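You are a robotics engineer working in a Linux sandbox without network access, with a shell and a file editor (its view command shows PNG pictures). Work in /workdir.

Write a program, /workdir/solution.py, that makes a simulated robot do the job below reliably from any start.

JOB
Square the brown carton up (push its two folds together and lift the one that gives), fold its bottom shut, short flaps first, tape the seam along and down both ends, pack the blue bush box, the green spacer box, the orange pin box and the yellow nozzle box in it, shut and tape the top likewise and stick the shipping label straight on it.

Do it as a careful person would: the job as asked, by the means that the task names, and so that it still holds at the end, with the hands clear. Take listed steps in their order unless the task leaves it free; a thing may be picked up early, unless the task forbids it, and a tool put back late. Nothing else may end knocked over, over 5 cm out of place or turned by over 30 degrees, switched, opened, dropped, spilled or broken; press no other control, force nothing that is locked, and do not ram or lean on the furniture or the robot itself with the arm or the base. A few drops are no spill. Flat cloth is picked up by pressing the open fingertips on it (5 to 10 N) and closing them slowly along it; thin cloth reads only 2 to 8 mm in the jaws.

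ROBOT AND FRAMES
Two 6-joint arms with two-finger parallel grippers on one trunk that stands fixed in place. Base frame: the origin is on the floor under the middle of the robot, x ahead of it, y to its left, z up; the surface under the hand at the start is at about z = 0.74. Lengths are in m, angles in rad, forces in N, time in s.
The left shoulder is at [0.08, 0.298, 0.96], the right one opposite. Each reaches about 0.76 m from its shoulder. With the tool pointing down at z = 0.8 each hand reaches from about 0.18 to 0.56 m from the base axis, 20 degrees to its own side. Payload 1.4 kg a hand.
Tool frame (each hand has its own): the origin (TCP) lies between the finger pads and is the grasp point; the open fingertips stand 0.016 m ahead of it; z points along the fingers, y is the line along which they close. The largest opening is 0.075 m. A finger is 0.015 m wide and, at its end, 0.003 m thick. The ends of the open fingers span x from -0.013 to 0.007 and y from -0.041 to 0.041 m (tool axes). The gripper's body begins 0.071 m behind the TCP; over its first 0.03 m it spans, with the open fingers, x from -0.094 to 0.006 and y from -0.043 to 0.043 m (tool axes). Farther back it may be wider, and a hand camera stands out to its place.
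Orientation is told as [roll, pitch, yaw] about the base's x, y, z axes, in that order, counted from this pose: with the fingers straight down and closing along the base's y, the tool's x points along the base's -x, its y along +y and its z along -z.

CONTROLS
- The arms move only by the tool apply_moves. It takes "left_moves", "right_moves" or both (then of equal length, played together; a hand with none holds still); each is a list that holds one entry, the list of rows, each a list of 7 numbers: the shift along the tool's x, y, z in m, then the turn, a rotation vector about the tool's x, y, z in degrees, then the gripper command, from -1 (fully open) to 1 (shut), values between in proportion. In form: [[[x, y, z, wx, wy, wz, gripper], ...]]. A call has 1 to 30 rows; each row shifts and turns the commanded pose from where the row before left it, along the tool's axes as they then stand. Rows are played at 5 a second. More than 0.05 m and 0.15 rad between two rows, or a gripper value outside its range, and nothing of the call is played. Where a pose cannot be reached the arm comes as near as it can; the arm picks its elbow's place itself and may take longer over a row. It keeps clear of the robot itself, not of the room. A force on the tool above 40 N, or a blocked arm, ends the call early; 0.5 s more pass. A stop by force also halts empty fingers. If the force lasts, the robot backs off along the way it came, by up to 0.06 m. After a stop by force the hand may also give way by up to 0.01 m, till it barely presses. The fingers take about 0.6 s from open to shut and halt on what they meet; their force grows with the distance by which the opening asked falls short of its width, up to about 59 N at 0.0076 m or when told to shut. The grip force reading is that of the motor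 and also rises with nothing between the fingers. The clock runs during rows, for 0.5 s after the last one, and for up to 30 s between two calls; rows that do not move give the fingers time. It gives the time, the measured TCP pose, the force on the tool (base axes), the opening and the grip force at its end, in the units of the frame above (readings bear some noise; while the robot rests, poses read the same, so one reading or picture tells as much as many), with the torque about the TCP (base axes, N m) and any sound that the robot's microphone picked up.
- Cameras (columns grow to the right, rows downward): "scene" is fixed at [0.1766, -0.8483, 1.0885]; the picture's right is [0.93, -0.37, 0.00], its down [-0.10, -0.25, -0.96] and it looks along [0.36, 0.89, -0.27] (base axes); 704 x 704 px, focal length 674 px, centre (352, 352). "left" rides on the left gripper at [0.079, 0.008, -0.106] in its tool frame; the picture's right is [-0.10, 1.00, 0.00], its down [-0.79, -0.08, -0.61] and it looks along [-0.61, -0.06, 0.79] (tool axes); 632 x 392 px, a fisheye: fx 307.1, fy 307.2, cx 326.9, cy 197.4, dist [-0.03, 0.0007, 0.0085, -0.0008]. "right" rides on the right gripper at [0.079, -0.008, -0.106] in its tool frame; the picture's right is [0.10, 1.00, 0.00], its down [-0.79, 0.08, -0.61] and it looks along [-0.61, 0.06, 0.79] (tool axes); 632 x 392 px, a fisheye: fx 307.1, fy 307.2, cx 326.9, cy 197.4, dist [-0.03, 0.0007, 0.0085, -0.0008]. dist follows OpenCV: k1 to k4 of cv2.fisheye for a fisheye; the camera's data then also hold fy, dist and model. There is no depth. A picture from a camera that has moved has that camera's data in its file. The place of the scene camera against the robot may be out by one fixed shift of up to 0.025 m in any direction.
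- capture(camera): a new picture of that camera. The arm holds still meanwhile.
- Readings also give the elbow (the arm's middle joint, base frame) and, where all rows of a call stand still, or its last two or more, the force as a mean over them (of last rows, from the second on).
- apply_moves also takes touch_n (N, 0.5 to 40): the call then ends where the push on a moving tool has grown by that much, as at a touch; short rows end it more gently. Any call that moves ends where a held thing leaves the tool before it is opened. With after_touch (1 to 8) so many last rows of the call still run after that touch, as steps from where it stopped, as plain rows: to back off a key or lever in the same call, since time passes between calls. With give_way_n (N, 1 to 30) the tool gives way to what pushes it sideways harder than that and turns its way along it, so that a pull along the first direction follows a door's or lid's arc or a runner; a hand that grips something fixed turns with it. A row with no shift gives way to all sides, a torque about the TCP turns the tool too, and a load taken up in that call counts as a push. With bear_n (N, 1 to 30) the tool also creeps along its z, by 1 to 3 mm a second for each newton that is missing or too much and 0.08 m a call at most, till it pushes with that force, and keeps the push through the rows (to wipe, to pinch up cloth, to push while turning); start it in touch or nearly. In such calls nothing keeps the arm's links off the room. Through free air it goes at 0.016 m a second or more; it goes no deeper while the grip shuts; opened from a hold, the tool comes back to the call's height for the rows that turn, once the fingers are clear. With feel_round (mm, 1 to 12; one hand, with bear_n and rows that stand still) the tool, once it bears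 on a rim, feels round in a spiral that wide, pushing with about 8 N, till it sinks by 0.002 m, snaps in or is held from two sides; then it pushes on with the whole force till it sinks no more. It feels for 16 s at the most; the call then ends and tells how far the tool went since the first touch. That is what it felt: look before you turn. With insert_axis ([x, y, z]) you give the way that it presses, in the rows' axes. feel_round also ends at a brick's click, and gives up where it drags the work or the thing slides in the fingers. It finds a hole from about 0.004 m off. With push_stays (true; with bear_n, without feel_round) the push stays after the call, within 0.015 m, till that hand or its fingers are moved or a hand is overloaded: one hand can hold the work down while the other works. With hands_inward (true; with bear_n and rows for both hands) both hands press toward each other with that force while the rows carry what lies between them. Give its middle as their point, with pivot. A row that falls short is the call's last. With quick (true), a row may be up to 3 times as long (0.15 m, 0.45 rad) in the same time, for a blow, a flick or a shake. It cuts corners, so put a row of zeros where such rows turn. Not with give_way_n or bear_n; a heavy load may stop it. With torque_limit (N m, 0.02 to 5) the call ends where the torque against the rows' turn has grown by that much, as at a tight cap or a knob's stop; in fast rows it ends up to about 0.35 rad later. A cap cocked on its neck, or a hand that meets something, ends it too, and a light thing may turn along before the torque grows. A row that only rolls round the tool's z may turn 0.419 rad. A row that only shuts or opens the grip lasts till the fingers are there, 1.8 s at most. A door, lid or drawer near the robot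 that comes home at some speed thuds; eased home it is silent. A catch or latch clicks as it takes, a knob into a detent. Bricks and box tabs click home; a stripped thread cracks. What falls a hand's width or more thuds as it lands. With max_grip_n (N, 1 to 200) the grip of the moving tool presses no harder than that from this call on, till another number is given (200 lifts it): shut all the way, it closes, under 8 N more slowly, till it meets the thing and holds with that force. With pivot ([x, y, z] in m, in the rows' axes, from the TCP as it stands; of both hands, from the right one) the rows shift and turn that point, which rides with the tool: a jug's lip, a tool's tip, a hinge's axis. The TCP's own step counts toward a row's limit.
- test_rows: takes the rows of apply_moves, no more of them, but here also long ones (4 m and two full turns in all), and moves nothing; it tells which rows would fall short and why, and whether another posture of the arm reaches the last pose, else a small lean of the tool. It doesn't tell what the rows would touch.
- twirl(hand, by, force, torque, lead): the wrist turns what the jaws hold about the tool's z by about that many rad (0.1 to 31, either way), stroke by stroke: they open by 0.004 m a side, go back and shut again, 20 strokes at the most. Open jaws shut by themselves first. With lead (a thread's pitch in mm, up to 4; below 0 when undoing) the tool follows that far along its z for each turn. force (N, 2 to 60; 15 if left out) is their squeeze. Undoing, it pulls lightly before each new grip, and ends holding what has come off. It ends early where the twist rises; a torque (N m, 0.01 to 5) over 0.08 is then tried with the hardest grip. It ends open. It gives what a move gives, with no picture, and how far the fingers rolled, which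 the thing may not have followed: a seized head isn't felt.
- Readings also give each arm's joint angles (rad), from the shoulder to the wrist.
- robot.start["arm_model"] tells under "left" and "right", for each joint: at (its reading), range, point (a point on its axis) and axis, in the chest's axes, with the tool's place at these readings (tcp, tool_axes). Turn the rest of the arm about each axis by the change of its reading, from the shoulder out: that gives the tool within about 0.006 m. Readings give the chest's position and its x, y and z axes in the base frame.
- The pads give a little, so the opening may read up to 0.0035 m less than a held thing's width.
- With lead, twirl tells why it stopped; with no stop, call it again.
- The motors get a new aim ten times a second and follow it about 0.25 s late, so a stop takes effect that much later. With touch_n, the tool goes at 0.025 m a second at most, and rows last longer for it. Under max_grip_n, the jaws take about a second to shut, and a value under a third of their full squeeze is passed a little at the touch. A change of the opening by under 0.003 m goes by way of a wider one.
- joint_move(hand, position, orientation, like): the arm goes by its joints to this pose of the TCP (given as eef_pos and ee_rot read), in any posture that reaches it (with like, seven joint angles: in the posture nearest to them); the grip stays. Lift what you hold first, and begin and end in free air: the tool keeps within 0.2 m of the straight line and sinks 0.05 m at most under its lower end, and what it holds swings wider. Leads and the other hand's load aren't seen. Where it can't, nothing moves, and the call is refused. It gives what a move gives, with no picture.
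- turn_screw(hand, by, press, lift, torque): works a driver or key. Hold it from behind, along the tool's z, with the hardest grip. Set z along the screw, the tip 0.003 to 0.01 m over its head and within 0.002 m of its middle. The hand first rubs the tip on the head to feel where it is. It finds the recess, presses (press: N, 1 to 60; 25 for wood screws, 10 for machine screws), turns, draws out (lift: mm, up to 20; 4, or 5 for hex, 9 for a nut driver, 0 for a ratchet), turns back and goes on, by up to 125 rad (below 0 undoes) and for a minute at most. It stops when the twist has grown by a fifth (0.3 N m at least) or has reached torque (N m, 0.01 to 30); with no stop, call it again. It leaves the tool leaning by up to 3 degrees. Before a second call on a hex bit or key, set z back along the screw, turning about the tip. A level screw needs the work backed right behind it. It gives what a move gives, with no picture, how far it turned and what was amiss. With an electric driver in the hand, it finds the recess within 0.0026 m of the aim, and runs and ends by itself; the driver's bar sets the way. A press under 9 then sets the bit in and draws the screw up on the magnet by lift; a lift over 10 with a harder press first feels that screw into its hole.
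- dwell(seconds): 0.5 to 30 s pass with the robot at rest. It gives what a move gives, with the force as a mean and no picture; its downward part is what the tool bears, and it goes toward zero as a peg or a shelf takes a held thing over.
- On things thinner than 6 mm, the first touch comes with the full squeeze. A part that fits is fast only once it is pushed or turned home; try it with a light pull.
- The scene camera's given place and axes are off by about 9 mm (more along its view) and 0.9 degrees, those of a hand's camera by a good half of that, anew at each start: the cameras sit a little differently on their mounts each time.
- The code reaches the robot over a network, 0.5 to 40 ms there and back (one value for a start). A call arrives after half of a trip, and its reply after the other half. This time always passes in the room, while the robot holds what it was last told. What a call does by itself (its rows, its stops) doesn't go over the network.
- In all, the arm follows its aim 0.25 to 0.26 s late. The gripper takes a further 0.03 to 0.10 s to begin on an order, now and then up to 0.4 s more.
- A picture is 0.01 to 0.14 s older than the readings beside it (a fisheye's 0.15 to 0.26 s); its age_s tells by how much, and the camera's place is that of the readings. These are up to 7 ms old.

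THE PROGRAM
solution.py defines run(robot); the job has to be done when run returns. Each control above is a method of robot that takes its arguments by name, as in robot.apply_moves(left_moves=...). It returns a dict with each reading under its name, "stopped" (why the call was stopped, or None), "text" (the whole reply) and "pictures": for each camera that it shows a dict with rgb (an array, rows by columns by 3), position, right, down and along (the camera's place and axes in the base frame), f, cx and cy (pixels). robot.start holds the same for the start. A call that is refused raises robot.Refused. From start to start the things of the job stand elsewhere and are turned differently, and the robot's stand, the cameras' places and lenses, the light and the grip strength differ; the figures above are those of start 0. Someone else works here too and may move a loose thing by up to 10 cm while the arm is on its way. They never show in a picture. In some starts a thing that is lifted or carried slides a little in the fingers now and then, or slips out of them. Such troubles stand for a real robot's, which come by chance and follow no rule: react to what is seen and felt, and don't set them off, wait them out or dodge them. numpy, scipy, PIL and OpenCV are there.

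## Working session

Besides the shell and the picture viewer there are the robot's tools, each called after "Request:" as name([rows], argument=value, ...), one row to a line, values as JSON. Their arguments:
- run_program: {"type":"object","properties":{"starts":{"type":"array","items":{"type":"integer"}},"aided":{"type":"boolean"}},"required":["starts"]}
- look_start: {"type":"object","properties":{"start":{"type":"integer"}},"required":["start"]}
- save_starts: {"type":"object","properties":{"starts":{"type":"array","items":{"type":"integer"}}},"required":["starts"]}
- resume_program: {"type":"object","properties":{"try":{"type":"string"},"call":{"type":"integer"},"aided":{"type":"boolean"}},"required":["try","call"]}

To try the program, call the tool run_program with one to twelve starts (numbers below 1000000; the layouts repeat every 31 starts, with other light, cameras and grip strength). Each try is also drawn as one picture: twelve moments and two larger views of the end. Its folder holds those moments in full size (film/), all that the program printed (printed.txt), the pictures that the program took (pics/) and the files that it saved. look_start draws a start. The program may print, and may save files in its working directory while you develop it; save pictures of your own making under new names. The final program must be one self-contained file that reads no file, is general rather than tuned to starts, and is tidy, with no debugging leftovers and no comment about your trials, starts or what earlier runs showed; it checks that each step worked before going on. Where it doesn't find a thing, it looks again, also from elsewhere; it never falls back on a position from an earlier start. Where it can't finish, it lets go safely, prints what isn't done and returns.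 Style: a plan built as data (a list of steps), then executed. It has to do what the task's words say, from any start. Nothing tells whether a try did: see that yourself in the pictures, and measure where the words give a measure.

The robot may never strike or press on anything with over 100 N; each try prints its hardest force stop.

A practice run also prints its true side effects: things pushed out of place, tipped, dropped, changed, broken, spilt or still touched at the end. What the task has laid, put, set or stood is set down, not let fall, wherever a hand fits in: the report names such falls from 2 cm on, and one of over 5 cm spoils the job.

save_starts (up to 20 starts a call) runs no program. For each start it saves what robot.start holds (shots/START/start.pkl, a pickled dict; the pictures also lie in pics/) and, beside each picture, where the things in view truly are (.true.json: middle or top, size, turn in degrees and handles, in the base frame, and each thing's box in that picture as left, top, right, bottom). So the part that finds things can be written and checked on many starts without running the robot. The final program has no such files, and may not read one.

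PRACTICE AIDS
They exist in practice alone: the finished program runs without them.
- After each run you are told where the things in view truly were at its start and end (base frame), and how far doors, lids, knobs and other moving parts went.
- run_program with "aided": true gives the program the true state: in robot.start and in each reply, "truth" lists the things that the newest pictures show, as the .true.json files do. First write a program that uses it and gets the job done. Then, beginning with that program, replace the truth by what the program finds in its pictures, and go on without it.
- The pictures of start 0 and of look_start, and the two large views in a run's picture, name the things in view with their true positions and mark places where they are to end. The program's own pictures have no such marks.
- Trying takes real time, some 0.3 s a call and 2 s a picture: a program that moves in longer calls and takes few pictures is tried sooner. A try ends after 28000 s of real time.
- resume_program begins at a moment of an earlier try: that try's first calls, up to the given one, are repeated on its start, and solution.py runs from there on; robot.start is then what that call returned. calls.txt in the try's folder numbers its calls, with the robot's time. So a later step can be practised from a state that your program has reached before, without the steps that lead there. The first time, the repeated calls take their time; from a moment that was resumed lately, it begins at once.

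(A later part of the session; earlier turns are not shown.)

```bash
cd /workdir && cat src/e_poses.py src/f_bench.py src/g_job.py src/h_boxes.py
```

```text
CRADLE_GAP = 0.014
CLAMP_GAP = 0.05


def cradle_gap(hand, angle):
    return CRADLE_GAP if angle < 30 else {"left": 0.002, "right": 0.032}[hand]


def cradle(hand, tube, angle=0.0, off=0.0, up=0.0):
    """The slightly open fingers round a fold of the lying carton, whose end walls stand at `angle`.

    With the inner finger resting on the flat carton, the outer one's tip is level with the fold's hinge,
    where a push opens it best. `tube` is the middle of the wall on the table."""
    if hand == "left":
        tilt = np.interp(angle, (0, 4, 22, 45), (18, 26, 40, 32))
        tip = vec(0, LONG / 2 + 0.006 * (angle >= 30), 0.003)
    else:
        tilt, depth = np.interp(angle, (0, 4, 30), (17, 25, 38)), np.interp(angle, (22, 60, 90), (0, 0.004, 0.012))
        slope, beyond = max(angle, 90 - tilt), np.interp(angle, (22, 45), (0, BOARD))
        fold = vec(0, -LONG / 2, BOARD) + turn(EX, -max(angle, 2)) @ vec(0, -SHORT, -beyond)
        tip = fold + vec(0, depth * cos(slope) / sin(slope), -depth)
    axes = turn(EX, -SIDE[hand] * tilt) @ hanging(0, 3 + 14 * sin(min(angle, 90)) * (hand == "right"))
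    return tube @ fingertip(tip + vec(0, SIDE[hand] * off, up), axes, SIDE[hand] * cradle_gap(hand, angle) / 2)


def clamp(hand, middle, half, pitch, slant):
    """Both fingertips on a wall `half` beside `middle`, turned by `pitch` about the line between the hands."""
    inward, ahead = -SIDE[hand] * EY, vec(sin(pitch), 0, -cos(pitch))
    axes = tool_axes(sin(slant) * inward + cos(slant) * ahead, np.cross(ahead, inward))
    return middle @ fingertip(-half * inward, axes)


def watching(hand, target, place):
    """The pose at `place` from which the hand's camera sees the target clear of the fingers, and how poorly."""
    yaw = np.degrees(np.arctan2(*(target - place)[1::-1]))
    for lean in range(-10, 80, 4):
        pose = Pose(place, hanging(yaw, lean))
        x, _, along = pose.inv() @ target - CAMERA
        if -x < 0.42 * along and joint_room(hand, pose) > 0.1:
            return pose, abs(0.38 + x / along)
    return pose, np.inf


def box_grips(size, ways):
    """For each (lean, roll, skew, shift) and either end: its cost, the pose that takes a box and how it then sits."""
    grips = []
    for (lean, roll, skew, shift), end in product(ways, (0, 180)):
        tip = vec(shift + 0.01 * sin(lean), 0, max(0.013, size[2] - 0.02) + 0.006 * sin(lean) ** 2)
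        take = fingertip(tip + 0.01 * abs(sin(roll)) * EZ, turn(EZ, skew) @ turn(EX, roll) @ hanging(0, lean))
        cost = abs(lean - 22) / 20 + (roll / 12) ** 2 + (skew / 15) ** 2 + (shift / 0.015) ** 2
        grips.append((cost, placed(0, 0, end, 0) @ take, fingertip(tip, hanging(0, lean))))
    return sorted(grips, key=lambda grip: grip[0])


PACKING_WAYS = tuple(product((22, 30), (0, -10, 10, -18, 18), (0, -18, 18), (0, -0.012)))
ANY_WAYS = tuple(product((-10, 5, 22, 35, 45, 52, 57), (0, -10, 10, -20, 20), (0, -20, 20), (0, 0.012, -0.012, -0.022)))


def backed_off(pose, distance):
    """The pose drawn back and up within the plane between the fingers."""
    up = unit(EZ - pose.R[:, 1] * pose.R[2, 1])
    return pose.moved(distance * unit(up - pose.R[:, 2]))


class Block:
    """A cuboid to keep clear of."""

    def __init__(self, pose, bounds):
        self.pose, self.bounds = pose, vec(*bounds)
        self.local = pose.inv()

    def clearance(self, balls):
        at = self.local @ balls[:, :3]
        beyond = np.maximum(self.bounds[::2] - at, at - self.bounds[1::2])
        return np.min(np.linalg.norm(np.maximum(beyond, 0), axis=1) + np.minimum(beyond.max(1), 0) - balls[:, 3])

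    def rim(self):
        """Points round its sides, as balls without size."""
        corners = rectangle(*self.bounds[:5])
        points = np.linspace(corners, np.roll(corners, 1, 0), 4, endpoint=False).reshape(-1, 3) + 0.005 * EZ
        return np.c_[self.pose @ points, np.zeros(len(points))]


def box_block(place, size):
    return Block(place, (*box_area(size), 0, size[2]))


def flat_block(place):
    return Block(place, (-HALF_TUBE, HALF_TUBE, -HALF_FLAT, HALF_FLAT, 0, 0.012))


def standing_block(place, spare=0.0, height=0.19):
    return Block(placed(*place.p[:2], place.yaw), (*grown(box_area((2 * HALF_LONG, 2 * HALF_SHORT)), spare), 0, height))


def tube_of(flat):
    return flat.moved(flat.R @ EY * (HALF_FLAT - LONG / 2 - 0.002))


def flat_of(tube):
    return tube.moved(tube.p - tube_of(tube).p)


class Bench:
    """What is known of the table and the things on it, and where there is room."""

    def __init__(self):
        self.edge = self.end = None
        self.bin = self.feeder = self.gun = self.gun_home = self.flat = None
        self.boxes, self.sizes = {}, dict(BOXES)
        self.carton = self.lying = self.standing = None
        self.bottom_down = False
        self.squaring = self.work = None

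    def stand(self, place):
        """Note where the carton stands: the middle of its upper opening, x along its length."""
        self.standing, self.carton = place, standing_block(place, 0.004, place.p[2] + FLAP + 0.004 - TABLE)

    def named(self):
        found = {"table": Block(Pose(), (self.edge, 1.5, -1, 1, 0, TABLE - 0.003)),
                 "stand": Block(Pose(), (-0.3, 0.16, -0.4, 0.4, 0, 0.88)),
                 "board": Block(Pose((self.edge + 0.455, 0, TABLE), turn(EY, 25)), (0, 0.1, -0.6, 0.3, 0, 0.4)),
                 "bin": Block(self.bin, BIN), "feeder": Block(self.feeder, FEEDER),
                 "label": Block(self.feeder, (*LABEL, FEEDER[5] - 0.01, FEEDER[5])),
                 "rolls": Block(placed(*self.gun_home.p[:2], 0), (-0.06, 0.22, -0.3, -0.1, 0, 0.05)),
                 "gun": self.gun and Block(self.gun, (HUB[0] - 0.05, 0.19, -0.045, 0.08, 0, 0.058)),
                 "handle": self.gun and Block(self.gun, (HANDLE[0], 0.25, -0.04, 0.01, 0, 0.05)),
                 "carton": self.carton}
        found.update({name: box_block(place, self.sizes[name]) for name, place in self.boxes.items()})
        return found

    def obstacles(self, *skip):
        return [thing for name, thing in self.named().items() if thing and name not in skip]

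    def fixtures(self):
        return self.obstacles("table", "carton", *BOXES)

    def choose_places(self):
        """Pick where the carton is squared up, and where it is folded, taped and packed."""
        fixed, x = self.fixtures(), max(0.39, self.edge + 0.12)

        def squaring_room(tube):
            hands = [margin(h, cradle(h, tube, off=0.012), CRADLE_GAP, fixed) for h in HANDS]
            hands += [max(margin(h, clamp(h, tube.moved(0.11 * EZ), HALF_LONG + 0.03, 60, slant), CLAMP_GAP, fixed)
                          for slant in (40, 55)) for h in HANDS]
            rims = [chain((-HALF_TUBE, y, z, 0), (HALF_TUBE, y, z, 0), 8)
                    for y, z in ((-0.3, 0.01), (0.12, 0.01), (0.19, 0.07), (0.24, 0.12))]
            swept = carried(tube, np.vstack(rims))
            rooms = np.minimum(hands + [thing.clearance(swept) for thing in fixed], 0.025)
            return rooms.sum() + 3 * rooms.min() - 0.05 * np.hypot(*(tube.p[:2] - (x + 0.02, -0.17))) - 2e-4 * abs(tube.yaw)

        self.squaring = max((placed(x + ahead, y, yaw) for ahead in (-0.02, 0, 0.02) for yaw in (-14, -7, 0, 7)
                             for y in np.arange(-0.24, 0, 0.02)), key=squaring_room)

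        def work_room(place):
            rim = standing_block(place).rim() + (0, 0, 0.04, 0)
            near = min(thing.clearance(rim) for thing in fixed)
            stretch = np.linalg.norm((place.p - shoulder("left"))[:2])
            return min(near, 0.05) - max(stretch - 0.54, 0) - 0.2 * abs(place.p[1] + 0.12) - 0.1 * abs(place.p[0] - x)

        self.work = max((placed(x + ahead, y, -28) for ahead in (-0.01, 0) for y in np.arange(-0.16, -0.04, 0.01)),
                        key=work_room)

    def work_space(self):
        """The room that the carton will sweep."""
        swept = [standing_block(self.work, 0.03)]
        if self.flat:
            goal, stood = flat_of(self.squaring), self.squaring.turned(EZ, -90)
            swept += [flat_block(self.flat.toward(goal, share)) for share in (0.3, 0.6)]
            swept += [flat_block(goal.moved(0.045 * goal.R[:, 1]))]
            swept += [standing_block(stood.toward(self.work, share), 0.015) for share in (0, 0.3, 0.6, 0.8)]
        return swept

    def grasps(self, hand, name, place, ways, obstacles):
        """Yield the ways to take a box, best first: the pose, the gap and how the box then sits."""
        width = self.sizes[name][1]
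        for _, take, hold in box_grips(self.sizes[name], ways):
            pose = place @ take
            if joint_room(hand, pose) > 0.08:
                for gap in (min(OPENING, width + 0.026), width + 0.015):
                    if all(clearance(hand, backed_off(pose, d), gap, obstacles) > 0.003 for d in (0, 0.03, 0.07)):
                        yield pose, gap, hold
                        break

    def well_placed(self, name, place, spare=0.0):
        """Whether a box there is out of the carton's way and can later be taken for packing."""
        rim = box_block(place, self.sizes[name]).rim()
        if min(zone.clearance(rim) for zone in self.work_space()) < spare:
            return False
        obstacles = self.obstacles("carton", name) + [standing_block(self.work, 0.01)]
        return any(self.grasps("left", name, place, PACKING_WAYS[:1] if spare else PACKING_WAYS, obstacles))

    def parking_places(self, name):
        """Yield free places for a box, handiest first."""
        others = self.obstacles("table", name)
        spots = product(np.arange(self.edge + 0.045, 0.62, 0.0125), np.arange(-0.05, self.end - 0.035, 0.0125))
        for x, y in sorted(spots, key=lambda s: np.hypot(s[0] - self.edge - 0.07, s[1] - self.end + 0.04)):
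            for yaw in (0, -30, -60):
                place = placed(x, y, yaw)
                rim = box_block(place, self.sizes[name]).rim()
                if min(thing.clearance(rim) for thing in others) > 0.022 and self.well_placed(name, place, 0.01):
                    yield place

    def relay_places(self):
        """Places on the flat carton where the right hand can leave a box for the left."""
        return [placed(*(self.flat @ vec(x, y, 0))[:2], yaw, TABLE + 0.01)
                for y in (0.14, 0.11) for x in (-0.03, 0.02, 0.07) for yaw in (0, 15, 30)]

    def route_for(self, name, hand):
        """A grasp of the box and a place where that hand can set it down, or None."""
        obstacles = self.obstacles(name)
        places = list(islice(self.parking_places(name), 60)) if hand == "left" else self.relay_places()
        for pose, gap, hold in self.grasps(hand, name, self.boxes[name], ANY_WAYS, obstacles):
            for place in places:
                if all(margin(hand, backed_off(place @ hold, d), self.sizes[name][1] + 0.014, obstacles) > 0.006
                       for d in (0.004, 0.05)):
                    return (pose, gap, hold), place
        return None


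def clearance(hand, pose, gap, obstacles):
    balls = arm_balls(hand, pose, round(gap, 3))
    return min([thing.clearance(balls) for thing in obstacles] + [body_gap(hand, pose, gripper_balls(0.0))])


def margin(hand, pose, gap, obstacles):
    """The lesser of the clearance and the room in the joints, a radian counting as 0.1 m."""
    return min(0.1 * joint_room(hand, pose), clearance(hand, pose, gap, obstacles))


# Place, yaw, lean and roll of the left and the right hand for each pair of survey pictures.
SURVEY = (((0.27, 0.26, 1.0, 0, 0, 0), (0.27, -0.14, 1.0, 0, 0, 0)),
          ((0.29, 0.07, 1.0, -10, 0, 0), (0.32, -0.51, 1.0, 0, 5, 0)),
          ((0.42, 0.2, 0.98, -75, 0, 0), (0.42, -0.32, 0.98, 75, 0, 0)),
          ((0.5, 0.1, 0.96, -25, 20, 0), (0.5, -0.2, 0.96, 15, 20, 0)),
          ((0.36, 0.0, 0.94, 60, 10, 0), (0.38, -0.3, 0.94, -70, 10, 0)),
          ((0.4, 0.12, 0.95, -10, 10, -35), (0.4, -0.28, 0.95, 0, 10, 35)))


def resting(hand):
    return Pose((0.27, 0.33 * SIDE[hand], 1.02), hanging(-15 * SIDE[hand], 15))


def steepest(profile, first):
    """Where a profile, sampled from `first` on, rises most."""
    return first + CELL * (np.argmax(np.convolve(profile, np.repeat((1, -1), 8), "valid")) + 7.5)


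class Job:
    """The robot with what it knows; moves it through free air and finds things."""

    def __init__(self, robot):
        self.arms = Arms(robot)
        self.sight = Sight(self.arms)
        self.bench = Bench()
        self.loads = dict.fromkeys(HANDS)

    def balls(self, hand, pose):
        balls = arm_balls(hand, pose, round(max(self.arms.gap[hand], self.arms.width(hand)), 3))
        return balls if self.loads[hand] is None else np.vstack([balls, carried(pose, self.loads[hand])])

    def route(self, hand, goal):
        """The poses by way of which the hand gets to the goal with most room."""
        obstacles, other = self.bench.obstacles(), HANDS[hand == "left"]
        other_arm = self.balls(other, self.arms.aim(other))

        def room(q):
            pose = arm_pose(hand, q)
            balls = self.balls(hand, pose)
            own = min(body_gap(hand, pose, part) for part in (gripper_balls(0.0), self.loads[hand]) if part is not None)
            return np.array([thing.clearance(balls) for thing in obstacles] + [ball_gap(balls, other_arm) - 0.01, own])

        def lifted(pose, up, back):
            return reachable_angles(hand, pose.moved(up * EZ - back * turn(EZ, bearing(hand, pose.p)) @ EX))

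        ways = ((0, 0), (0.06, 0), (0.13, 0.02), (0.05, 0.09), (0.22, 0.05), (0.16, 0.14), (0.32, 0.1))
        stops = [lifted(pose, *way) for pose in (self.arms.aim(hand), goal) for way in ways]
        first, last = 0, len(ways)
        at_ends = [room(stops[first]), room(stops[last])]

        @lru_cache(maxsize=None)
        def lack(a, b):
            worst = 0.0
            for q in np.linspace(stops[a], stops[b], 2 + int(np.abs(stops[a] - stops[b]).max() / 0.07)):
                wanted = [np.minimum(rooms - 0.002 + 0.05 * np.abs(q - stops[end]).max(), 0.025)
                          for rooms, end in zip(at_ends, (first, last))]
                worst = max(worst, np.max(np.minimum(*wanted) - room(q)))
            return worst

        best = None
        for a, b in sorted(product(range(last), range(last, 2 * last)), key=sum):
            short = max(lack(first, a), lack(a, b), lack(b, last))
            if best is None or short < best[0] - 0.001:
                best = (short, a, b)
            if short < 0.001:
                break
        return [arm_pose(hand, stops[i]) for i in best[1:] if i not in (first, last)] + [goal]

    def travel(self, hand, goal, gap=None):
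        legs = [{hand: pose} for pose in self.route(hand, goal)]
        if gap is not None:
            legs[-1][hand + "_gap"] = gap
        return self.arms.swing(*legs)

    def go_and_see(self, hand, target, distance, elsewhere=False):
        """Bring the hand to where its camera has a good view of the target."""
        now, other = self.arms.aim(hand).p, HANDS[hand == "left"]
        obstacles, other_arm = self.bench.obstacles(), self.balls(other, self.arms.aim(other))
        choices = []
        for radius, aside, z in product((0.2, 0.28, 0.36, 0.44), (0, 20, -20, 40, -40, 60, -60), (-0.04, 0.03, 0.1)):
            place = shoulder(hand) + turn(EZ, bearing(hand, target) + aside) @ vec(radius, 0, z)
            pose, poor = watching(hand, target, place)
            poor += 3 * abs(np.linalg.norm(pose @ CAMERA - target) - distance) + 2 * max(0, 0.05 - SIDE[hand] * place[1])
            choices.append((poor - z + elsewhere * (np.linalg.norm(place - now) < 0.11), pose))
        for _, pose in sorted(choices, key=lambda choice: choice[0]):
            balls = self.balls(hand, pose)
            if min(thing.clearance(balls) for thing in obstacles) > 0.03 and ball_gap(balls, other_arm) > 0.05:
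                return self.travel(hand, pose)
        return None

    def pattern(self, name, floor=TABLE):
        """What to search for: layers, the shape to fit, the yaws to try and the least score."""
        if name in BOXES:
            size = self.bench.sizes[name]
            return box_layers(name, size, floor), partial(box_shape, name, size, floor), range(0, 180, 12), 0.25
        return {"flat": (flat_layers(), flat_shape, range(-60, 61, 5), 0.4),
                "gun": (gun_layers(), gun_shape, range(-180, 180, 6), 0.25),
                "feeder": (feeder_layers(), feeder_shape, range(-90, 91, 8), 0.2)}[name]

    def spot(self, name, views, near=None):
        """The thing's shape as the views show it, or None."""
        layers, shape_at, yaws, least = self.pattern(name, TABLE if near is None else near.p[2])
        span = 0.13 + 1.42 * max(np.abs(layer[3]).max() for layer in layers)
        region = WORKTOP if near is None else grown(np.repeat(near.p[:2], 2), span)
        values, score = search([v for v in views if v.name in HANDS], layers, region, yaws)
        shape = shape_at(values)
        self.sight.fit(views, [shape])
        return shape if score > least and shape.agreement > 0.35 else None

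    def find(self, name, hand, near):
        """Where the thing is: looks from where the hand stands, then from further back."""
        views = []
        for distance in (None, 0.28, 0.34, 0.4):
            if distance:
                self.go_and_see(hand, near.p, distance, elsewhere=True)
            views += self.sight.look(hand)
            shape = self.spot(name, views[-1:], near) or (distance and self.spot(name, views))
            if shape:
                return placed(*shape.values, near.p[2])
        raise Failed(f"the {name} {'box ' * (name in BOXES)}is not to be seen")


def survey(job):
    """Look the table over, learn how the cameras and joints are off, and find everything."""
    arms, sight, bench = job.arms, job.sight, job.bench
    views = []
    for pair in SURVEY:
        poses = {h: Pose(p[:3], turn(EX, p[5]) @ hanging(*p[3:5])) for h, p in zip(HANDS, pair)}
        arms.swing({**poses, "left_gap": OPENING, "right_gap": OPENING})
        views += sight.look(*HANDS)
    arms.swing({h: resting(h) for h in HANDS})
    scene, fingers = sight.look("scene"), [finger_shape(h) for h in HANDS]
    sight.fit(views, fingers, (30, 15, 6, 3), learn=True)
    values, _ = search(views, flat_layers(), WORKTOP, range(-60, 61, 5))
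    sight.fit(views + scene, fingers + [flat_shape(values)], (30, 15, 8, 4), learn=True)
    for view in views + scene:
        sight.hide_arms(view)
    shapes = {name: job.spot(name, views) for name in ("flat", "gun", "feeder", *BOXES)}
    for hand, y in (("left", 0.3), ("left", 0.05), ("right", -0.55), ("right", -0.25)):
        if not all(shapes.values()):
            arms.swing({hand: watching(hand, vec(0.6, y, TABLE), vec(0.4, y, 1.02))[0]})
            views += sight.look(hand)
            arms.swing({hand: resting(hand)})
            shapes = {name: shape or job.spot(name, views[-1:]) or job.spot(name, views) for name, shape in shapes.items()}
    if not all(shapes.values()):
        raise Failed("not found: " + ", ".join(name for name in shapes if not shapes[name]))
    sight.fit(views + scene, fingers + list(shapes.values()), (8, 4, 3), learn=True)
    bench.flat, bench.feeder = shapes["flat"].place, shapes["feeder"].place
    bench.gun = bench.gun_home = shapes["gun"].place
    bench.boxes = {name: shapes[name].place for name in BOXES}
    bench.carton = flat_block(bench.flat)
    bench.bin = placed(*search(views, bin_layers(), WORKTOP, range(-20, 21, 10))[0])
    bench.edge = steepest(evidence(views, "white", level_grid((0.15, 0.45, -0.6, 0.3), TABLE)).mean(0), 0.15)
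    strip = level_grid((bench.edge + 0.01, bench.edge + 0.15, 0.25, 0.65), TABLE)
    bench.end = steepest(-evidence(views, "white", strip).mean(1), 0.25)
    bench.choose_places()


BOX_GRIP = 25


def box_balls(size):
    """Balls that fill a box, about the middle of its underside."""
    radius = min(size[1:]) / 2
    x, y = size[0] / 2 - 0.7 * radius, size[1] / 2 - 0.7 * radius
    return np.array([(a * x, b * y, radius, radius) for a in (-1, 0, 1) for b in (-1, 1)])


def holds_box(job, hand, name):
    return abs(job.arms.width(hand) - job.bench.sizes[name][1] + 0.001) < 0.006


def take_box(job, hand, name, grasp):
    """Grip and lift the box; False where it has been moved meanwhile or does not stay in the fingers."""
    arms, bench = job.arms, job.bench
    pose, gap, hold = grasp
    planned = bench.boxes[name]
    job.travel(hand, backed_off(pose, 0.07), gap)
    seen = job.find(name, hand, planned)
    bench.boxes[name] = seen = placed(*seen.p[:2], planned.yaw + wrap(seen.yaw - planned.yaw, 180), seen.p[2])
    shift, angle = planned.apart(seen)
    if shift > 0.012 or angle > 0.14 or arms.aim(hand).apart(pose)[0] > 0.08:
        return False
    pose = seen @ planned.inv() @ pose
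    if not arms.go(hand, backed_off(pose, 0.04), pose, speed=0.1):
        arms.play([{hand + "_gap": 0.0}], max_grip_n=BOX_GRIP)
    if holds_box(job, hand, name):
        arms.go(hand, pose.moved(0.012 * EZ), backed_off(pose, 0.03).moved(0.012 * EZ), speed=0.1)
    if not holds_box(job, hand, name):
        arms.play([{hand + "_gap": gap, "rows": 3}, {hand: backed_off(pose, 0.07)}])
        return False
    job.loads[hand] = carried(hold.inv(), box_balls(bench.sizes[name]))
    del bench.boxes[name]
    return True


def set_box(job, hand, name, place, hold, way_in):
    """Carry the held box through the poses `way_in` to its place and let go; False where it slips out."""
    arms, bench = job.arms, job.bench
    job.travel(hand, way_in[0])
    if holds_box(job, hand, name):
        arms.go(hand, *way_in[1:], (place @ hold).moved(-0.002 * EZ), speed=0.1)
    arrived = holds_box(job, hand, name)
    bench.boxes[name] = place if arrived else placed(*arms.pose(hand).p[:2], 0)
    job.loads[hand] = None
    arms.play([{hand + "_gap": bench.sizes[name][1] + 0.014, "rows": 3}] + [{hand: pose} for pose in way_in[::-1]] * arrived,
              max_grip_n=200)
    return arrived


def make_room(job):
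    """Set aside the boxes that lie where the carton needs room, or where they could not be taken later."""
    bench = job.bench
    for _ in range(16):
        in_the_way = [name for name in BOXES if not bench.well_placed(name, bench.boxes[name])]
        if not in_the_way:
            return
        routes = ((hand, name, bench.route_for(name, hand)) for hand, name in product(HANDS, in_the_way))
        hand, name, route = next((found for found in routes if found[2]), (None, None, None))
        if not route:
            break
        grasp, place = route
        job.travel(HANDS[hand == "left"], resting(HANDS[hand == "left"]))
        if take_box(job, hand, name, grasp):
            set_box(job, hand, name, place, grasp[2], [backed_off(place @ grasp[2], 0.055)])
    raise Failed("there is no way to clear the boxes away from the carton")
```

```bash
cd /workdir && cat src/i_carton.py src/j_flaps.py src/z_plan.py
```

```text
LYING = np.column_stack([EY, -EZ, -EX])
OPEN, SHUT = (0, 0, 0, 0), (90, 90, 90, 90)


def best_of(hand, choices, track, obstacles=(), gap=0.0, enough=0.03):
    """The first choice whose track leaves the hand enough margin, else the one that leaves most."""
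    def room(choice):
        return min(enough, *(margin(hand, pose, gap, obstacles) for pose in track(choice)))

    return max(choices, key=room)


def look_round(job, target, step_back):
    """Pictures from all cameras, after the hands have stepped back so many times."""
    if step_back:
        for h in HANDS:
            job.go_and_see(h, target, 0.36, elsewhere=step_back > 1)
    return job.sight.look(*HANDS, "scene")


def find_flat(job):
    bench = job.bench
    for step_back in range(3):
        shape = job.spot("flat", look_round(job, bench.flat.p, step_back), None if step_back else bench.flat)
        if shape and shape.agreement > 0.6 and np.all(shape.doubt < (0.003, 0.003, 1)):
            bench.flat, bench.carton = shape.place, flat_block(shape.place)
            return
    raise Failed("the flat carton is not to be seen")


def fit_carton(job, views, guess, *form, **spreads):
    """The carton's shape in the views; tries further guesses where the first one does not fit."""
    guesses = [(0, 0, 0)] + [(r * cos(a), r * sin(a), 0) for r in (0.045, 0.09) for a in range(0, 360, 60)]
    best = None
    for change in guesses[:1] + [(0, 0, 20), (0, 0, -20)] + guesses[1:]:
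        shape = carton_shape(vec(*guess.p[:2], guess.yaw) + change, *form, **spreads)
        job.sight.fit(views, [shape], (40, 20, 10, 5, 3))
        if best is None or shape.agreement > best.agreement:
            best = shape
        if best.agreement > 0.7:
            break
    return best if best.agreement > 0.5 else None


def find_carton(job, upper=OPEN, flap_spread=5.0, step_back=0):
    """Find the standing carton; returns the angles of its upper flaps."""
    bench = job.bench
    lower, height = (SHUT, HINGE + 0.0055) if bench.bottom_down else (OPEN, HALF_TUBE)
    for step_back in range(step_back, 3):
        views = look_round(job, bench.standing.p - 0.02 * EZ, step_back)
        shape = fit_carton(job, views, bench.standing, np.eye(3), height, upper, lower, flap_spread=flap_spread)
        if shape and np.all(shape.doubt[:3] < (0.003, 0.003, 1.5)):
            bench.stand(placed(*shape.values[:3], TABLE + height + HINGE))
            return shape.values[4:8]
    raise Failed("the carton does not stand where it should")


def find_lying(job, tube):
    """The opened carton on its side: its middle and how far its walls lean; None where it is not open."""
    for step_back in (1, 2):
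        shape = fit_carton(job, look_round(job, tube.p + HALF_SHORT * EZ, step_back), tube, LYING, HALF_SHORT - 0.001, OPEN, OPEN,
                           shear=8, shear_spread=20)
        if shape:
            half = HALF_LONG + HALF_SHORT * abs(sin(shape.values[3]))
            job.bench.carton = Block(shape.place, (-HALF_TUBE, HALF_TUBE, -half, half, 0, 2 * HALF_SHORT))
            return placed(*shape.values[:3], TABLE + HALF_SHORT), shape.values[3]
    return None


def slide_flat(job):
    """With a fingertip of each hand on it, slide the flat carton to where both can reach its folds."""
    arms, bench = job.arms, job.bench
    goal = flat_of(bench.squaring)

    def on_flat(hand, place, lean, z=0.01):
        point = place @ vec(-0.02, 0.12 * SIDE[hand], z)
        return fingertip(point, place.R @ hanging(bearing(hand, goal.p) - goal.toward(bench.flat, 0.5).yaw, lean))

    for _ in range(5):
        start = bench.flat
        if np.all(np.less(start.apart(goal), (0.02, 0.09))):
            return
        leans = {h: best_of(h, range(10, 61, 10), lambda lean: [on_flat(h, p, lean, 0.05) for p in (start, goal)],
                            bench.fixtures()) for h in HANDS}
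        for h in HANDS:
            job.travel(h, on_flat(h, start, leans[h], 0.07), 0.0)
        find_flat(job)
        if start.apart(bench.flat)[0] < 0.02:
            way = [bench.flat.toward(goal, share) for share in np.linspace(0, 1, 6)]
            arms.play([{h: on_flat(h, way[0], leans[h]) for h in HANDS}]
                      + [{h: loaded(h, on_flat(h, place, leans[h], 0.007), -4 * EZ) for h in HANDS} for place in way[:1] + way]
                      + [{h: on_flat(h, goal, leans[h], z) for h in HANDS} for z in (0.01, 0.09)], speed=0.09)
            bench.flat = goal
            find_flat(job)
    raise Failed("the flat carton does not slide to its place")


def squeezing(tube, angle, force, off=-0.004, up=0.0, **pace):
    """The leg in which both hands push the folds together with the walls at `angle`."""
    along = tube.R @ turn(EX, -0.42 * angle) @ EY
    leg = {h: loaded(h, cradle(h, tube, angle, off, up), -SIDE[h] * force * along) for h in HANDS}
    return {**leg, **{h + "_gap": cradle_gap(h, angle) for h in HANDS}, **pace}


def pop_open(job, force):
    """Push the folds together and lift the one that gives; where it does not, lay the carton down again."""
    arms = job.arms
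    leg = partial(squeezing, tube_of(job.bench.flat))
    stopped = arms.play([leg(0, 0, 0.007, -0.004), leg(0, 0, up=-0.004, rows=3), leg(0, 6, up=-0.003, rows=2),
                         leg(4, 11, rows=2), leg(7, force, rows=3), leg(14, force - 4), leg(22, 9), leg(32, 6, -0.002),
                         leg(43, 4, 0), leg(55, 3, 0)], speed=0.08)
    span = np.linalg.norm(arms.pose("left") @ TIP - arms.pose("right") @ (TIP - arms.width("right") / 2 * EY))
    if not stopped and span < 0.385:
        return True
    arms.play([leg(32, 0, 0.004), leg(14, 0, 0), leg(0, 0, 0.004, 0.003), leg(0, 0, 0.01, 0.06)], speed=0.08)
    return False


def fold_past_square(job):
    """Fold the opened carton well past square, so that it springs back no further than that."""
    arms, tube = job.arms, tube_of(job.bench.flat)
    legs = [squeezing(tube, angle, 2, 0.002) for angle in (68, 80, 88)]
    arms.play(legs + [{"left": cradle("left", tube, 90, off, up)} for off, up in ((0.02, 0.015), (0.05, 0.14))], speed=0.1)
    job.bench.carton = Block(tube, (-HALF_TUBE, HALF_TUBE, -HALF_LONG, HALF_LONG, 0, 2 * HALF_SHORT))
    job.travel("left", resting("left"))
    over = [{"right": loaded("right", cradle("right", tube, angle), -3 * EZ)} for angle in (100, 112, 124, 132)]
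    back = [{"right": cradle("right", tube, *way)} for way in ((120,), (105,), (90,), (78, 0.008, 0.01), (70, 0.02, 0.06))]
    arms.play(over + [{**over[-1], "rows": 20}] + back, speed=0.1)


def square_up(job):
    bench = job.bench
    for force in (18, 20, 23, 26):
        slide_flat(job)
        for h in HANDS:
            job.travel(h, cradle(h, tube_of(bench.flat), 0, 0.007, 0.05), CRADLE_GAP)
        planned = bench.flat
        find_flat(job)
        if planned.apart(bench.flat)[0] < 0.02 and pop_open(job, force):
            fold_past_square(job)
            bench.lying = find_lying(job, tube_of(bench.flat))
            if bench.lying:
                bench.flat = None
                return
        find_flat(job)
    raise Failed("the carton does not open")


def tip_over(job, start, end, half, heights, pitch=70):
    """Clamp the carton between the hands at `start`, roll it a quarter turn away and set it down at `end`.

    `heights` tells how high the hands have to be as it turns, in equal steps."""
    arms, obstacles = job.arms, job.bench.obstacles("carton")
    shares = np.linspace(0, 1, len(heights))
    way = [(start, 0)] + [(Pose((*start.toward(end, s).p[:2], z), start.toward(end, s).R), 90 * s)
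                          for s, z in zip(shares, heights)] + [(end, 90)]

    def track(hand, style):
        ends = [clamp(hand, place, half + 0.03, style[0] - rolled, style[1]) for place, rolled in (way[0], way[-1])]
        return ends[:1] + [clamp(hand, place, half - 0.002, style[0] - rolled, style[1]) for place, rolled in way] + ends[1:]

    styles = list(product(pitch + vec(0, 10, -10, 20, -20), (60, 52, 68, 45)))
    tracks = {h: track(h, best_of(h, styles, partial(track, h), obstacles, CLAMP_GAP, 0.015)) for h in HANDS}
    print("tip", [round(min(margin(h, p, CLAMP_GAP, obstacles) for p in tracks[h]), 3) for h in HANDS])
    for h in HANDS:
        job.travel(h, tracks[h][0], CLAMP_GAP)
    held = [{h: loaded(h, tracks[h][i + 1], -6 * SIDE[h] * place.R[:, 1]) for h in HANDS} for i, (place, _) in enumerate(way)]
    free = [{h: tracks[h][i] for h in HANDS} for i in (1, -2, -1)]
    arms.play(free[:1] + [{**held[0], "rows": 3}] + held[1:-1] + [{**held[-1], "speed": 0.04}] + free[1:], speed=0.1, spin=25)


def stand_bottom_up(job):
    bench = job.bench
    middle, shear = bench.lying
    start = middle @ Pose((0, -0.02 * sin(shear), 0.02))
    end = placed(bench.work.p[0] + 0.03, (middle.p[1] + bench.work.p[1]) / 2, -12, TABLE + HALF_TUBE)
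    tip_over(job, start, end, HALF_LONG, (0.87, 0.9, 0.925, 0.93, 0.93, 0.92, 0.9))
    bench.stand(placed(*(end @ vec(-0.02, 0, 0))[:2], end.yaw - 90, TABLE + HALF_TUBE + HINGE))
    find_carton(job, step_back=1)


def pinch(carton, along, lean, angle=0.0, side=1):
    """The fingers on the top edge of a long flap (side 1: the left one) that is folded in by `angle`."""
    pose = Pose((along, side * (HALF_SHORT - BOARD / 2), 0.078), hanging(0, lean))
    return carton @ pose.turned(EX, side * angle, (0, side * SHORT / 2, BOARD))


def on_flap(carton, hand, angle, along, axes, radius=0.058, across=0.0):
    """A fingertip on the outside of that hand's long flap, folded in by `angle`."""
    y, z = SHORT / 2 - radius * sin(angle) + 0.006 * cos(angle), BOARD + radius * cos(angle) + 0.004 * sin(angle)
    return carton @ fingertip(vec(along, SIDE[hand] * y, z), axes, across)


def straddle(carton, angle=92.0):
    """The open left hand astride the seam's near end, its left finger on the flap at `angle`."""
    return on_flap(carton, "left", angle, -0.1, hanging(0, 55), 0.047, OPENING / 2)


def take_flap(job, along, lean, side=1):
    """Pinch a long flap with the left hand."""
    arms, bench = job.arms, job.bench
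    for _ in range(4):
        planned = bench.standing
        job.travel("left", pinch(planned, along, lean, 0, side).moved(0.05 * EZ), 0.045)
        angle = find_carton(job)[2 + side]
        if planned.apart(bench.standing)[0] < 0.02:
            pose = pinch(bench.standing, along, lean, angle, side)
            arms.play([{"left": pose.moved(0.04 * EZ)}, {"left": pose}, {"left_gap": 0.0, "rows": 4}], speed=0.1)
            if 0.001 < arms.width("left") < 0.007:
                return
            arms.play([{"left_gap": 0.045, "rows": 3}, {"left": pose.moved(0.05 * EZ)}])
    raise Failed("the carton's flap cannot be pinched")


def steer(job):
    """Lead the open carton by a flap to where it is worked on."""
    arms, bench = job.arms, job.bench
    for _ in range(5):
        start = bench.standing
        goal = placed(*bench.work.p[:2], bench.work.yaw, start.p[2])
        if np.all(np.less(start.apart(goal), (0.015, 0.09))):
            return

        def track(grip):
            return [pinch(bench.standing.toward(goal, share), *grip[:2], 0, grip[2]) for share in np.linspace(0, 1, 7)]

        grips = [(along, lean, side) for side in (1, -1) for along in (-0.04, -0.075) for lean in (25, 40, 55, 10)]
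        grip = best_of("left", grips, lambda g: [pose.moved(0.02 * EZ) for pose in track(g)], bench.fixtures(), enough=0.015)
        job.travel("right", resting("right"))
        take_flap(job, *grip)
        way = track(grip)
        arms.play([{"left": pose} for pose in way] + [{"left_gap": 0.045, "rows": 3}, {"left": way[-1].moved(0.05 * EZ)}],
                  speed=0.1, spin=30)
        bench.stand(goal)
        find_carton(job)
    raise Failed("the carton cannot be brought to its place")


def fold_short_flaps(job):
    """Crease the near short flap so that it stays low, and hold the far one down."""
    arms, carton = job.arms, job.bench.standing

    def tip(along, z, lean):
        return carton @ fingertip(vec(along, -0.025, z), hanging(0, lean))

    job.travel("right", tip(-0.15, 0.11, 15), 0.0)
    down = [tip(*way) for way in ((-0.145, 0.06, 8), (-0.105, 0.055, 5), (-0.08, 0.03, 5), (-0.08, -0.02, 3), (-0.09, -0.045, 0))]
    crease = loaded("right", tip(-0.108, -0.05, -3), -3 * carton.R[:, 0])
    over = [tip(*way) for way in ((-0.09, -0.045, 0), (-0.07, -0.02, 3), (-0.075, 0.06, 10), (-0.03, 0.11, 30), (0.14, 0.11, 40),
                                  (0.14, 0.07, 30), (0.1, 0.065, 25), (0.07, 0.035, 20), (0.06, -0.004, 20))]
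    arms.play([{"right": pose} for pose in down + [crease]] + [{"right": crease, "rows": 12}]
              + [{"right": pose} for pose in over], speed=0.12)
    arms.play([{"left": pinch(carton, -0.075, 55, angle)} for angle in (12, 24, 35)] + [{"right": tip(0.06, 0.115, 30)}], speed=0.1)


def fold_long_flaps(job):
    """Fold the right flap and then the left one; the left hand stays and holds both down."""
    arms, carton = job.arms, job.bench.standing
    push = partial(on_flap, carton, "right", along=0.03, axes=turn(EX, 40) @ hanging(0, 20))
    arms.go("right", push(-30).moved(0.06 * EZ), *(push(angle) for angle in (-20, 0, 20, 45, 70, 90)),
            loaded("right", push(92), -8 * EZ), speed=0.12)
    let_go = pinch(carton, -0.075, 55, 38)
    arms.play([{"left": pinch(carton, -0.075, 55, 55)}, {"left": let_go}, {"left_gap": 0.03, "rows": 2},
               {"left": let_go.ahead(-0.02).moved(0.03 * EZ)}, {"left": straddle(carton, -10).moved(0.06 * EZ)},
               {"left_gap": OPENING, "rows": 2}] + [{"left": straddle(carton, angle)} for angle in (-5, 20, 45, 70, 90)]
              + [{"left": loaded("left", straddle(carton), -12 * EZ)}], speed=0.1)
    arms.go("right", push(90), push(90).moved(carton.R @ vec(0, -0.04, 0.06)))


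def fold_flaps(job):
    steer(job)
    job.travel("right", resting("right"))
    take_flap(job, -0.075, 55)
    fold_short_flaps(job)
    fold_long_flaps(job)


PLAN = [
    ("look the table over", survey),
    ("make room for the carton", make_room),
    ("square the carton up", square_up),
    ("stand it bottom up", stand_bottom_up),
    ("bring it to the working place", steer),
    ("fold the bottom shut", fold_flaps),
]


def run(robot):
    job = Job(robot)
    for number, (_, step, *details) in enumerate(PLAN):
        try:
            step(job, *details)
        except (Failed, robot.Refused) as trouble:
            print(f"Stopped: {trouble}.")
            print("Not done: " + "; ".join(title for title, *_ in PLAN[number:]) + ".")
            return
    print("Done.")
```

```bash
cd /workdir && cat dev.py sim.py s1.py ed.py lg.sh v.sh; cat old2/g.py; ls old2
```

```text
import glob, os, sys, time, pickle, traceback, shutil
SRC=os.environ.get('SRC','/workdir/src')
_text=''
for _f in sorted(glob.glob(SRC+'/*.py')):
    _t=open(_f).read(); _text+=_t; exec(compile(_t, _f, 'exec'))
del run
np.set_printoptions(precision=3,suppress=True,linewidth=170)
mm=lambda v:'['+' '.join('%d'%round(1000*x) for x in np.ravel(v))+']'
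rd=lambda v:'['+' '.join('%d'%round(x) for x in np.ravel(v))+']'
def draw(im,v,pts,col=(0,255,0),s=1,closed=False,pose=None):
    pts=np.array(pts,float)
    if closed: pts=np.vstack([pts,pts[:1]])
    P=np.vstack([np.linspace(a,b,12) for a,b in zip(pts[:-1],pts[1:])])
    uv=(v.project(P,pose)+.5)*s-.5
    cv2.polylines(im,[np.round(np.clip(uv,-5000,5000)*8).astype(np.int32)],False,col,1,cv2.LINE_AA,3)
def canvas(v,s=1): return cv2.resize(np.ascontiguousarray(v.rgb[...,::-1]),None,fx=s,fy=s,interpolation=cv2.INTER_CUBIC)
def overlay(v,shapes,s=1):
    im=canvas(v,s); h=cv2.resize(v.hidden.astype(np.uint8),im.shape[1::-1])>0; im[h]=im[h]*.7
    for sh in shapes:
        if sh.carrier and not len(sh.values) and sh.carrier!=v.name: continue
        C=sh.build(sh.values); C=v.tools[sh.carrier]@C if sh.carrier else C
        for c,F in sh.parts:
            for f in F: draw(im,v,C[list(f)],s=s,closed=True)
    return im
class Proxy:
    def __init__(s,robot): s.robot,s.start,s.Refused,s.n,s.t=robot,robot.start,robot.Refused,0,robot.start['t']; s.T={}; s.now={}; s.job=None; s.note(robot.start); s.log=open('log.txt','w',1)
    def note(s,r):
        s.t=r.get('t',s.t)
        if r.get('truth'): s.now={x['name']:x for x in r['truth']}; s.T.update(s.now)
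    def __getattr__(s,name):
        def call(**k):
            r=getattr(s.robot,name)(**k); s.n+=1; s.note(r)
            who=[f for f in traceback.extract_stack()[:-1] if '/src' in f.filename and 'a_motion' not in f.filename and 'c_fit' not in f.filename or f.filename.endswith('solution.py')]
            o='#%d t%.0f %s'%(s.n,s.t,'>'.join('%s:%d'%(f.name,f.lineno) for f in who[-2:]))
            if name=='capture': r['pictures'][k['camera']]['call']=s.n; s.log.write(o+' '+k['camera']+'\n'); return r
            notes=[l[:130] for l in r['text'].split('\n') if not l.startswith(('left_','right_','t:','chest','stops so')) and 'joints allow' not in l]
            if notes: print('  NOTE',o,*notes)
            for h in HANDS:
                if h+'_moves' in k: o+=' |%s %s F%s w%.1f'%(h[0],mm(r[h+'_eef_pos']),rd(r[h+'_contact_force']),1000*r[h+'_gripper_width'])
            s.log.write(o+' '+carton_text(s.now)+' '.join(notes)+'\n')
            return r
        return call
def carton_text(T):
    o=''
    for n,x in T.items():
        if n=='brown carton inside': o+='in%s y%s '%(mm(x['top']),x['yaw'])
        elif n=='brown carton': o+='c%s t%s '%(mm(x['centre']),x['tilt'])
    return o+' '.join('%s=%.0f'%(''.join(w[0] for w in n.split()[2:]),x['now']) for n,x in sorted(T.items()) if 'now' in x and (abs(x['now'])>2 or 'right wall' in n) and 'left wall' not in n and 'back wall' not in n)
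R=None; DRAWN={}
_view=Sight.view
def view(self,name,picture):
    v=_view(self,name,picture); v.call=picture.get('call',0)
    if R:
        pickle.dump(dict(name=name,pic=picture,T=R.now,last={k:x for k,x in self.arms.last.items() if k not in('pictures','truth')},errors=self.errors,white=self.white),open('v%03d.pkl'%v.call,'wb'))
        DRAWN[v.call]=(v,{})
    return v
Sight.view=view
_fit=Sight.fit
def fit(self,views,shapes,*a,**k):
    _fit(self,views,shapes,*a,**k)
    if R:
        for v in views:
            for sh in shapes: DRAWN.setdefault(v.call,(v,{}))[1][str(sh.parts)[:40]+str(sh.carrier)]=sh
        R.log.write('   fit '+' '.join('%s %s %s a%.2f n%d'%(sh.parts[0][0],mm(sh.values[:2]),np.round(sh.values[2:],3 if sh.carrier else 0).tolist(),sh.agreement,sh.sought) for sh in shapes if len(sh.values))+'\n')
Sight.fit=fit
def flush():
    for c,(v,sh) in DRAWN.items(): cv2.imwrite('o%03d_%s.png'%(c,v.name),overlay(v,sh.values()))
    DRAWN.clear()
def save(job,i):
    a=job.arms; r,l=a.robot,a.last; a.robot=None; a.last={k:x for k,x in l.items() if k not in('pictures','truth')}
    pickle.dump((job,i,R.n,R.T),open('state_%02d_%d_%.1f.pk'%(i,R.n,R.t),'wb')); a.robot,a.last=r,l
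def begin(robot,state=None):
    global R
    R=Proxy(robot); i=0
    if robot.start['t']>1:
        best=None
        for f in sorted(glob.glob('/workdir/runs/*/state_*.pk')):
            if abs(float(f.split('_')[-1][:-3])-robot.start['t'])<8:
                x=pickle.load(open(f,'rb')); e=sum(np.abs(vec(*x[0].arms.last[h+'_eef_pos'])-robot.start[h+'_eef_pos']).sum() for h in HANDS)+.002*abs(float(f.split('_')[-1][:-3])-robot.start['t'])
                if best is None or e<=best[0]: best=(e,f,x)
        job,i,R.n,T=best[2]; R.T={**T,**R.T}; print('from',best[1][14:],'%.4f'%best[0]); job.arms.robot=R; job.arms.last=robot.start
    else: job=Job(R)
    R.job=job; return job,i
def harness(robot,last=99,after=None):
    job,i=begin(robot)
    try:
        for i in range(i,min(last+1,len(PLAN))):
            title,step,*a=PLAN[i]; R.log.write('== %d %s\n'%(i,title)); step(job,*a); flush()
            job.arms.last=R.dwell(seconds=.5); save(job,i+1); print('ok',i,step.__name__,'#%d t%.0f'%(R.n,R.t),report(job,step.__name__))
        if after: after(job,R)
    except Failed as e: print('FAILED',i,'#%d'%R.n,e)
    except Exception: print(traceback.format_exc()[-900:])
    flush()
def report(job,name):
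    B=job.bench
    if name=='survey': return 'edge %.2f end %.2f bin%s sq%s %d w%s'%(B.edge,B.end,mm(B.bin.p[:2]),mm(B.squaring.p[:2]),round(B.squaring.yaw),mm(B.work.p[:2]))
    return carton_text(R.now) if name!='make_room' else ''
def state(run,i):
    return pickle.load(open(glob.glob('/workdir/runs/%s*/state_%02d_*'%(run,i))[0],'rb'))
def loadview(f):
    d=pickle.load(open(f,'rb'))
    class X: start=dict(d['last'],pictures={})
    S=Sight(Arms(X)); S.white=d['white']; S.errors=d['errors']; S.arms.offsets={h:S.errors[S.SLOTS[h]][:6] for h in HANDS}
    return S.view(d['name'],d['pic']),S,d['T']
def show(job,tag='',frame=None,hands=HANDS,at=TIP):
    A=job.arms; F=frame or Pose(); o='%s #%d'%(tag,R.n)
    for h in hands:
        m=A.pose(h); p=at[h] if isinstance(at,dict) else at
        o+=' |%s %s r%s F%s'%(h[0],mm(F.inv()@(m@p)),rd(F.R.T@np.degrees(rotvec(m.R@A.aim(h).R.T))),rd(F.R.T@A.force(h)))
    print(o,carton_text(R.now))
def mark(job,i):
    job.arms.last=R.dwell(seconds=.5); save(job,i); print('mark #%d'%R.n)
def snap(job,*cams): job.sight.look(*(cams or ['scene'])); flush()
def ang(n):
    v=[x['now'] for k,x in R.now.items() if k.endswith(n)]
    return v[0] if v else None
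FINE={}
_play=Arms.play
def play(self,legs,**k):
    names=[f.name for f in traceback.extract_stack()]
    hit=[n for n in names if n in FINE]
    if not hit or 'swing' in names: return _play(self,legs,**k)
    for leg in legs:
        r=_play(self,[leg],**k)
        if FINE[hit[-1]]: snap(R.job,*FINE[hit[-1]].split())
        if r: return r
Arms.play=play
_begin=begin
def begin(robot):
    job,i=_begin(robot)
    for k,v in vars(Bench()).items(): vars(job.bench).setdefault(k,v)
    return job,i
import dev
from dev import *
VERB=[1]
def dry(job):
    """no robot: play legs perfectly, report reach and clearance"""
    A=job.arms; A.offsets={h:np.zeros(6) for h in HANDS}; A.reading=lambda h:A.sent[h]; A.wd={}
    A.width=lambda h:max(A.gap[h],A.wd.get(h,.0033)); A.force=lambda h:np.zeros(3)
    def play(legs,**k):
        who=[f for f in traceback.extract_stack() if '/src' in f.filename and 'a_motion' not in f.filename and 'g_job' not in f.filename][-1]
        names=list(job.bench.named()); worst={}
        for i,leg in enumerate(legs):
            a=dict(A.sent)
            for s in (.5,1):
                for h in HANDS:
                    A.gap[h]=leg.get(h+'_gap',A.gap[h])
                    if h in leg:
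                        w=a[h].toward(leg[h],s); A.sent[h]=arm_pose(h,reachable_angles(h,w)); d=w.apart(A.sent[h])
                        if d[1]>.05 or d[0]>.005: worst[h[0]+'.reach']=min(worst.get(h[0]+'.reach',(9,)),(-round(np.degrees(d[1])),i,round(1000*np.linalg.norm(w@TIP-A.sent[h]@TIP))))
                B={h:job.balls(h,A.sent[h]) for h in HANDS}; c={'arms':ball_gap(*B.values())}
                for h in HANDS:
                    if h in leg:
                        c.update({h[0]+'.'+n:t.clearance(B[h]) for n,t in job.bench.named().items() if t and (n!='carton' or k.get('speed')==.3)}); c[h[0]+'.body']=body_gap(h,A.sent[h],gripper_balls(0.))
                for n,v in c.items():
                    if v<.008: worst[n]=min(worst.get(n,(99,)),(round(1000*v),i))
        if worst: print('  ',who.name,who.lineno,' '.join('%s%s'%(n,list(v)) for n,v in worst.items()))
    A.play=play
    dev.find_carton=lambda *a,**k:np.zeros(4); dev.find_flat=lambda j:None; job.find=lambda n,h,near:near
    return job
from sim import *
for w in ((.39,-.12),(.42,-.1),(.47,-.05)):
  for z in (.923,.84):
    print(w,z); job=dry(state('051',4)[0]); B=job.bench; B.work=placed(*w,-28); B.edge=w[0]-.12
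    B.stand(placed(w[0]+.01,w[1],-101 if z>.9 else -15,z)); fold_flaps(job)
def sub(f,a,b,n=1):
    import glob
    p=glob.glob('/workdir/src/'+f+'*')[0] if len(f)==1 else f; s=open(p).read()
    assert s.count(a)>=1,('missing',a[:60]); assert n!=1 or s.count(a)==1,('several',a[:60])
    open(p,'w').write(s.replace(a,b))
def cut(f,a,b,new):
    import glob
    p=glob.glob('/workdir/src/'+f+'*')[0] if len(f)==1 else f; s=open(p).read()
    i=s.index(a); j=s.index(b,i+1) if b else len(s)
    open(p,'w').write(s[:i]+new+s[j:])
#!/bin/bash
# lg.sh [from] [to] : compact log of latest run (RUN= prefix)
d=$(ls -d /workdir/runs/* | tail -1); [ -n "$RUN" ] && d=$(ls -d /workdir/runs/$RUN*|head -1)
awk -v a=${1:-0} -v b=${2:-9999} '/^#/{n=substr($1,2)+0} n>=a && n<=b' $d/log.txt | grep -v " left$\| right$\| scene$" | grep -v "${SKIP:-XXXX}" | sed -E 's/ t[0-9]+ [a-z_]+:[0-9]+>/ /; s/\.0([], ])/\1/g; s/, / /g' | cut -c1-${W:-170}
#!/bin/bash
# v.sh cols width crop glob... (latest run)
d=$(ls -d /workdir/runs/* | tail -1); [ -n "$RUN" ] && d=$(ls -d /workdir/runs/$RUN*); cd $d
c=$1; w=$2; crop=$3; shift 3; fs=""
for g in "$@"; do for f in $g; do if [[ $f == *scene* && $crop != - ]]; then fs="$fs $f@$crop"; else fs="$fs $f"; fi; done; done
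python3 /workdir/mont.py $c $w $fs
from dev import *
ROL=vec(.235,-.033,0); COM=vec(.10,.01,0)
def gun(p,heading,tilt,side=0):
    t=turn(EZ,heading)@EX; R=np.column_stack([-EZ,-t,np.cross(EZ,t)]); R=turn(t,side)@turn(np.cross(EZ,t),tilt)@R
    return Pose(vec(*p)-R@ROL,R)
gr=Pose([.035,0,-.008],hanging(0,30))
def roll(K,u,z,tilt,F=(0,0,0),y=0,side=0):
    g=K@gun([u,y,z],180,tilt,side); W=vec(0,0,5.)
    return loaded('right',g@gr,K.R@vec(*F)+W,g@ROL,np.cross(g@COM-g@ROL,W))
def gs(A,K,t=''):
    x=[x for x in A.last['truth'] if 'gun' in x['name']]
    o=''
    if x and 'handles' in x[0]:
        x=x[0]; d=K.R.T@(np.array(x['centre'])-x['handles'][0]); o='T%s '%x['tilt']+'c%s side %.1f tilt %.1f'%(K.inv()@x['centre'],np.degrees(np.arcsin(d[1]/np.linalg.norm(d))),np.degrees(np.arctan2(d[0],-d[2]))-10.4)
    print(t,'roller',K.inv()@((A.pose('right')@gr.inv())@ROL),np.round(K.R.T@A.force('right')),o,A.last['stopped'] or '')
def strad(C,z,u=-.1,lean=55,y=0): return C@fingertip(vec(u,y,z),hanging(0,lean))
def true_gun(A):
    x=[x for x in A.last['truth'] if 'gun' in x['name']][0]; G=A.pose('right')@gr.inv()
    def mk(v): return Pose(G.p+v[:3],Rotation.from_rotvec(v[3:]).as_matrix()@G.R)
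    def f(v):
        g=mk(v); r=[(g@vec(.0934,.017,0)-x['centre'])/.0003,[(np.degrees(np.arccos(g.R[2,2]))-x['tilt'])/.3,wrap(g.yaw-x['yaw'])/.3*min(1,3*np.hypot(*g.R[:2,0]))],v[:3]/.01,v[3:]/.03]
        if 'handles' in x: r.append((g.p-x['handles'][0])/.0003)
        return np.concatenate(r)
    return mk(least_squares(f,np.zeros(6)).x)
def gs(A,K,t=''):
    g=K.inv()@true_gun(A); m=K.inv()@A.pose('right')@gr.inv()
    f=lambda g:'%s side %.1f head %.1f tilt %.0f'%(np.round(1000*(g@ROL)),np.degrees(np.arcsin(g.R[2,2])),np.degrees(np.arcsin(g.R[0,2])),np.degrees(np.arctan2(g.R[0,0],-g.R[2,0])))
    print(t,'read',f(m),'| true',f(g),np.round(K.R.T@A.force('right')),A.last['stopped'] or '')
dev.py
g.py
k1.py
p1.py
solution.py
t3.py
```

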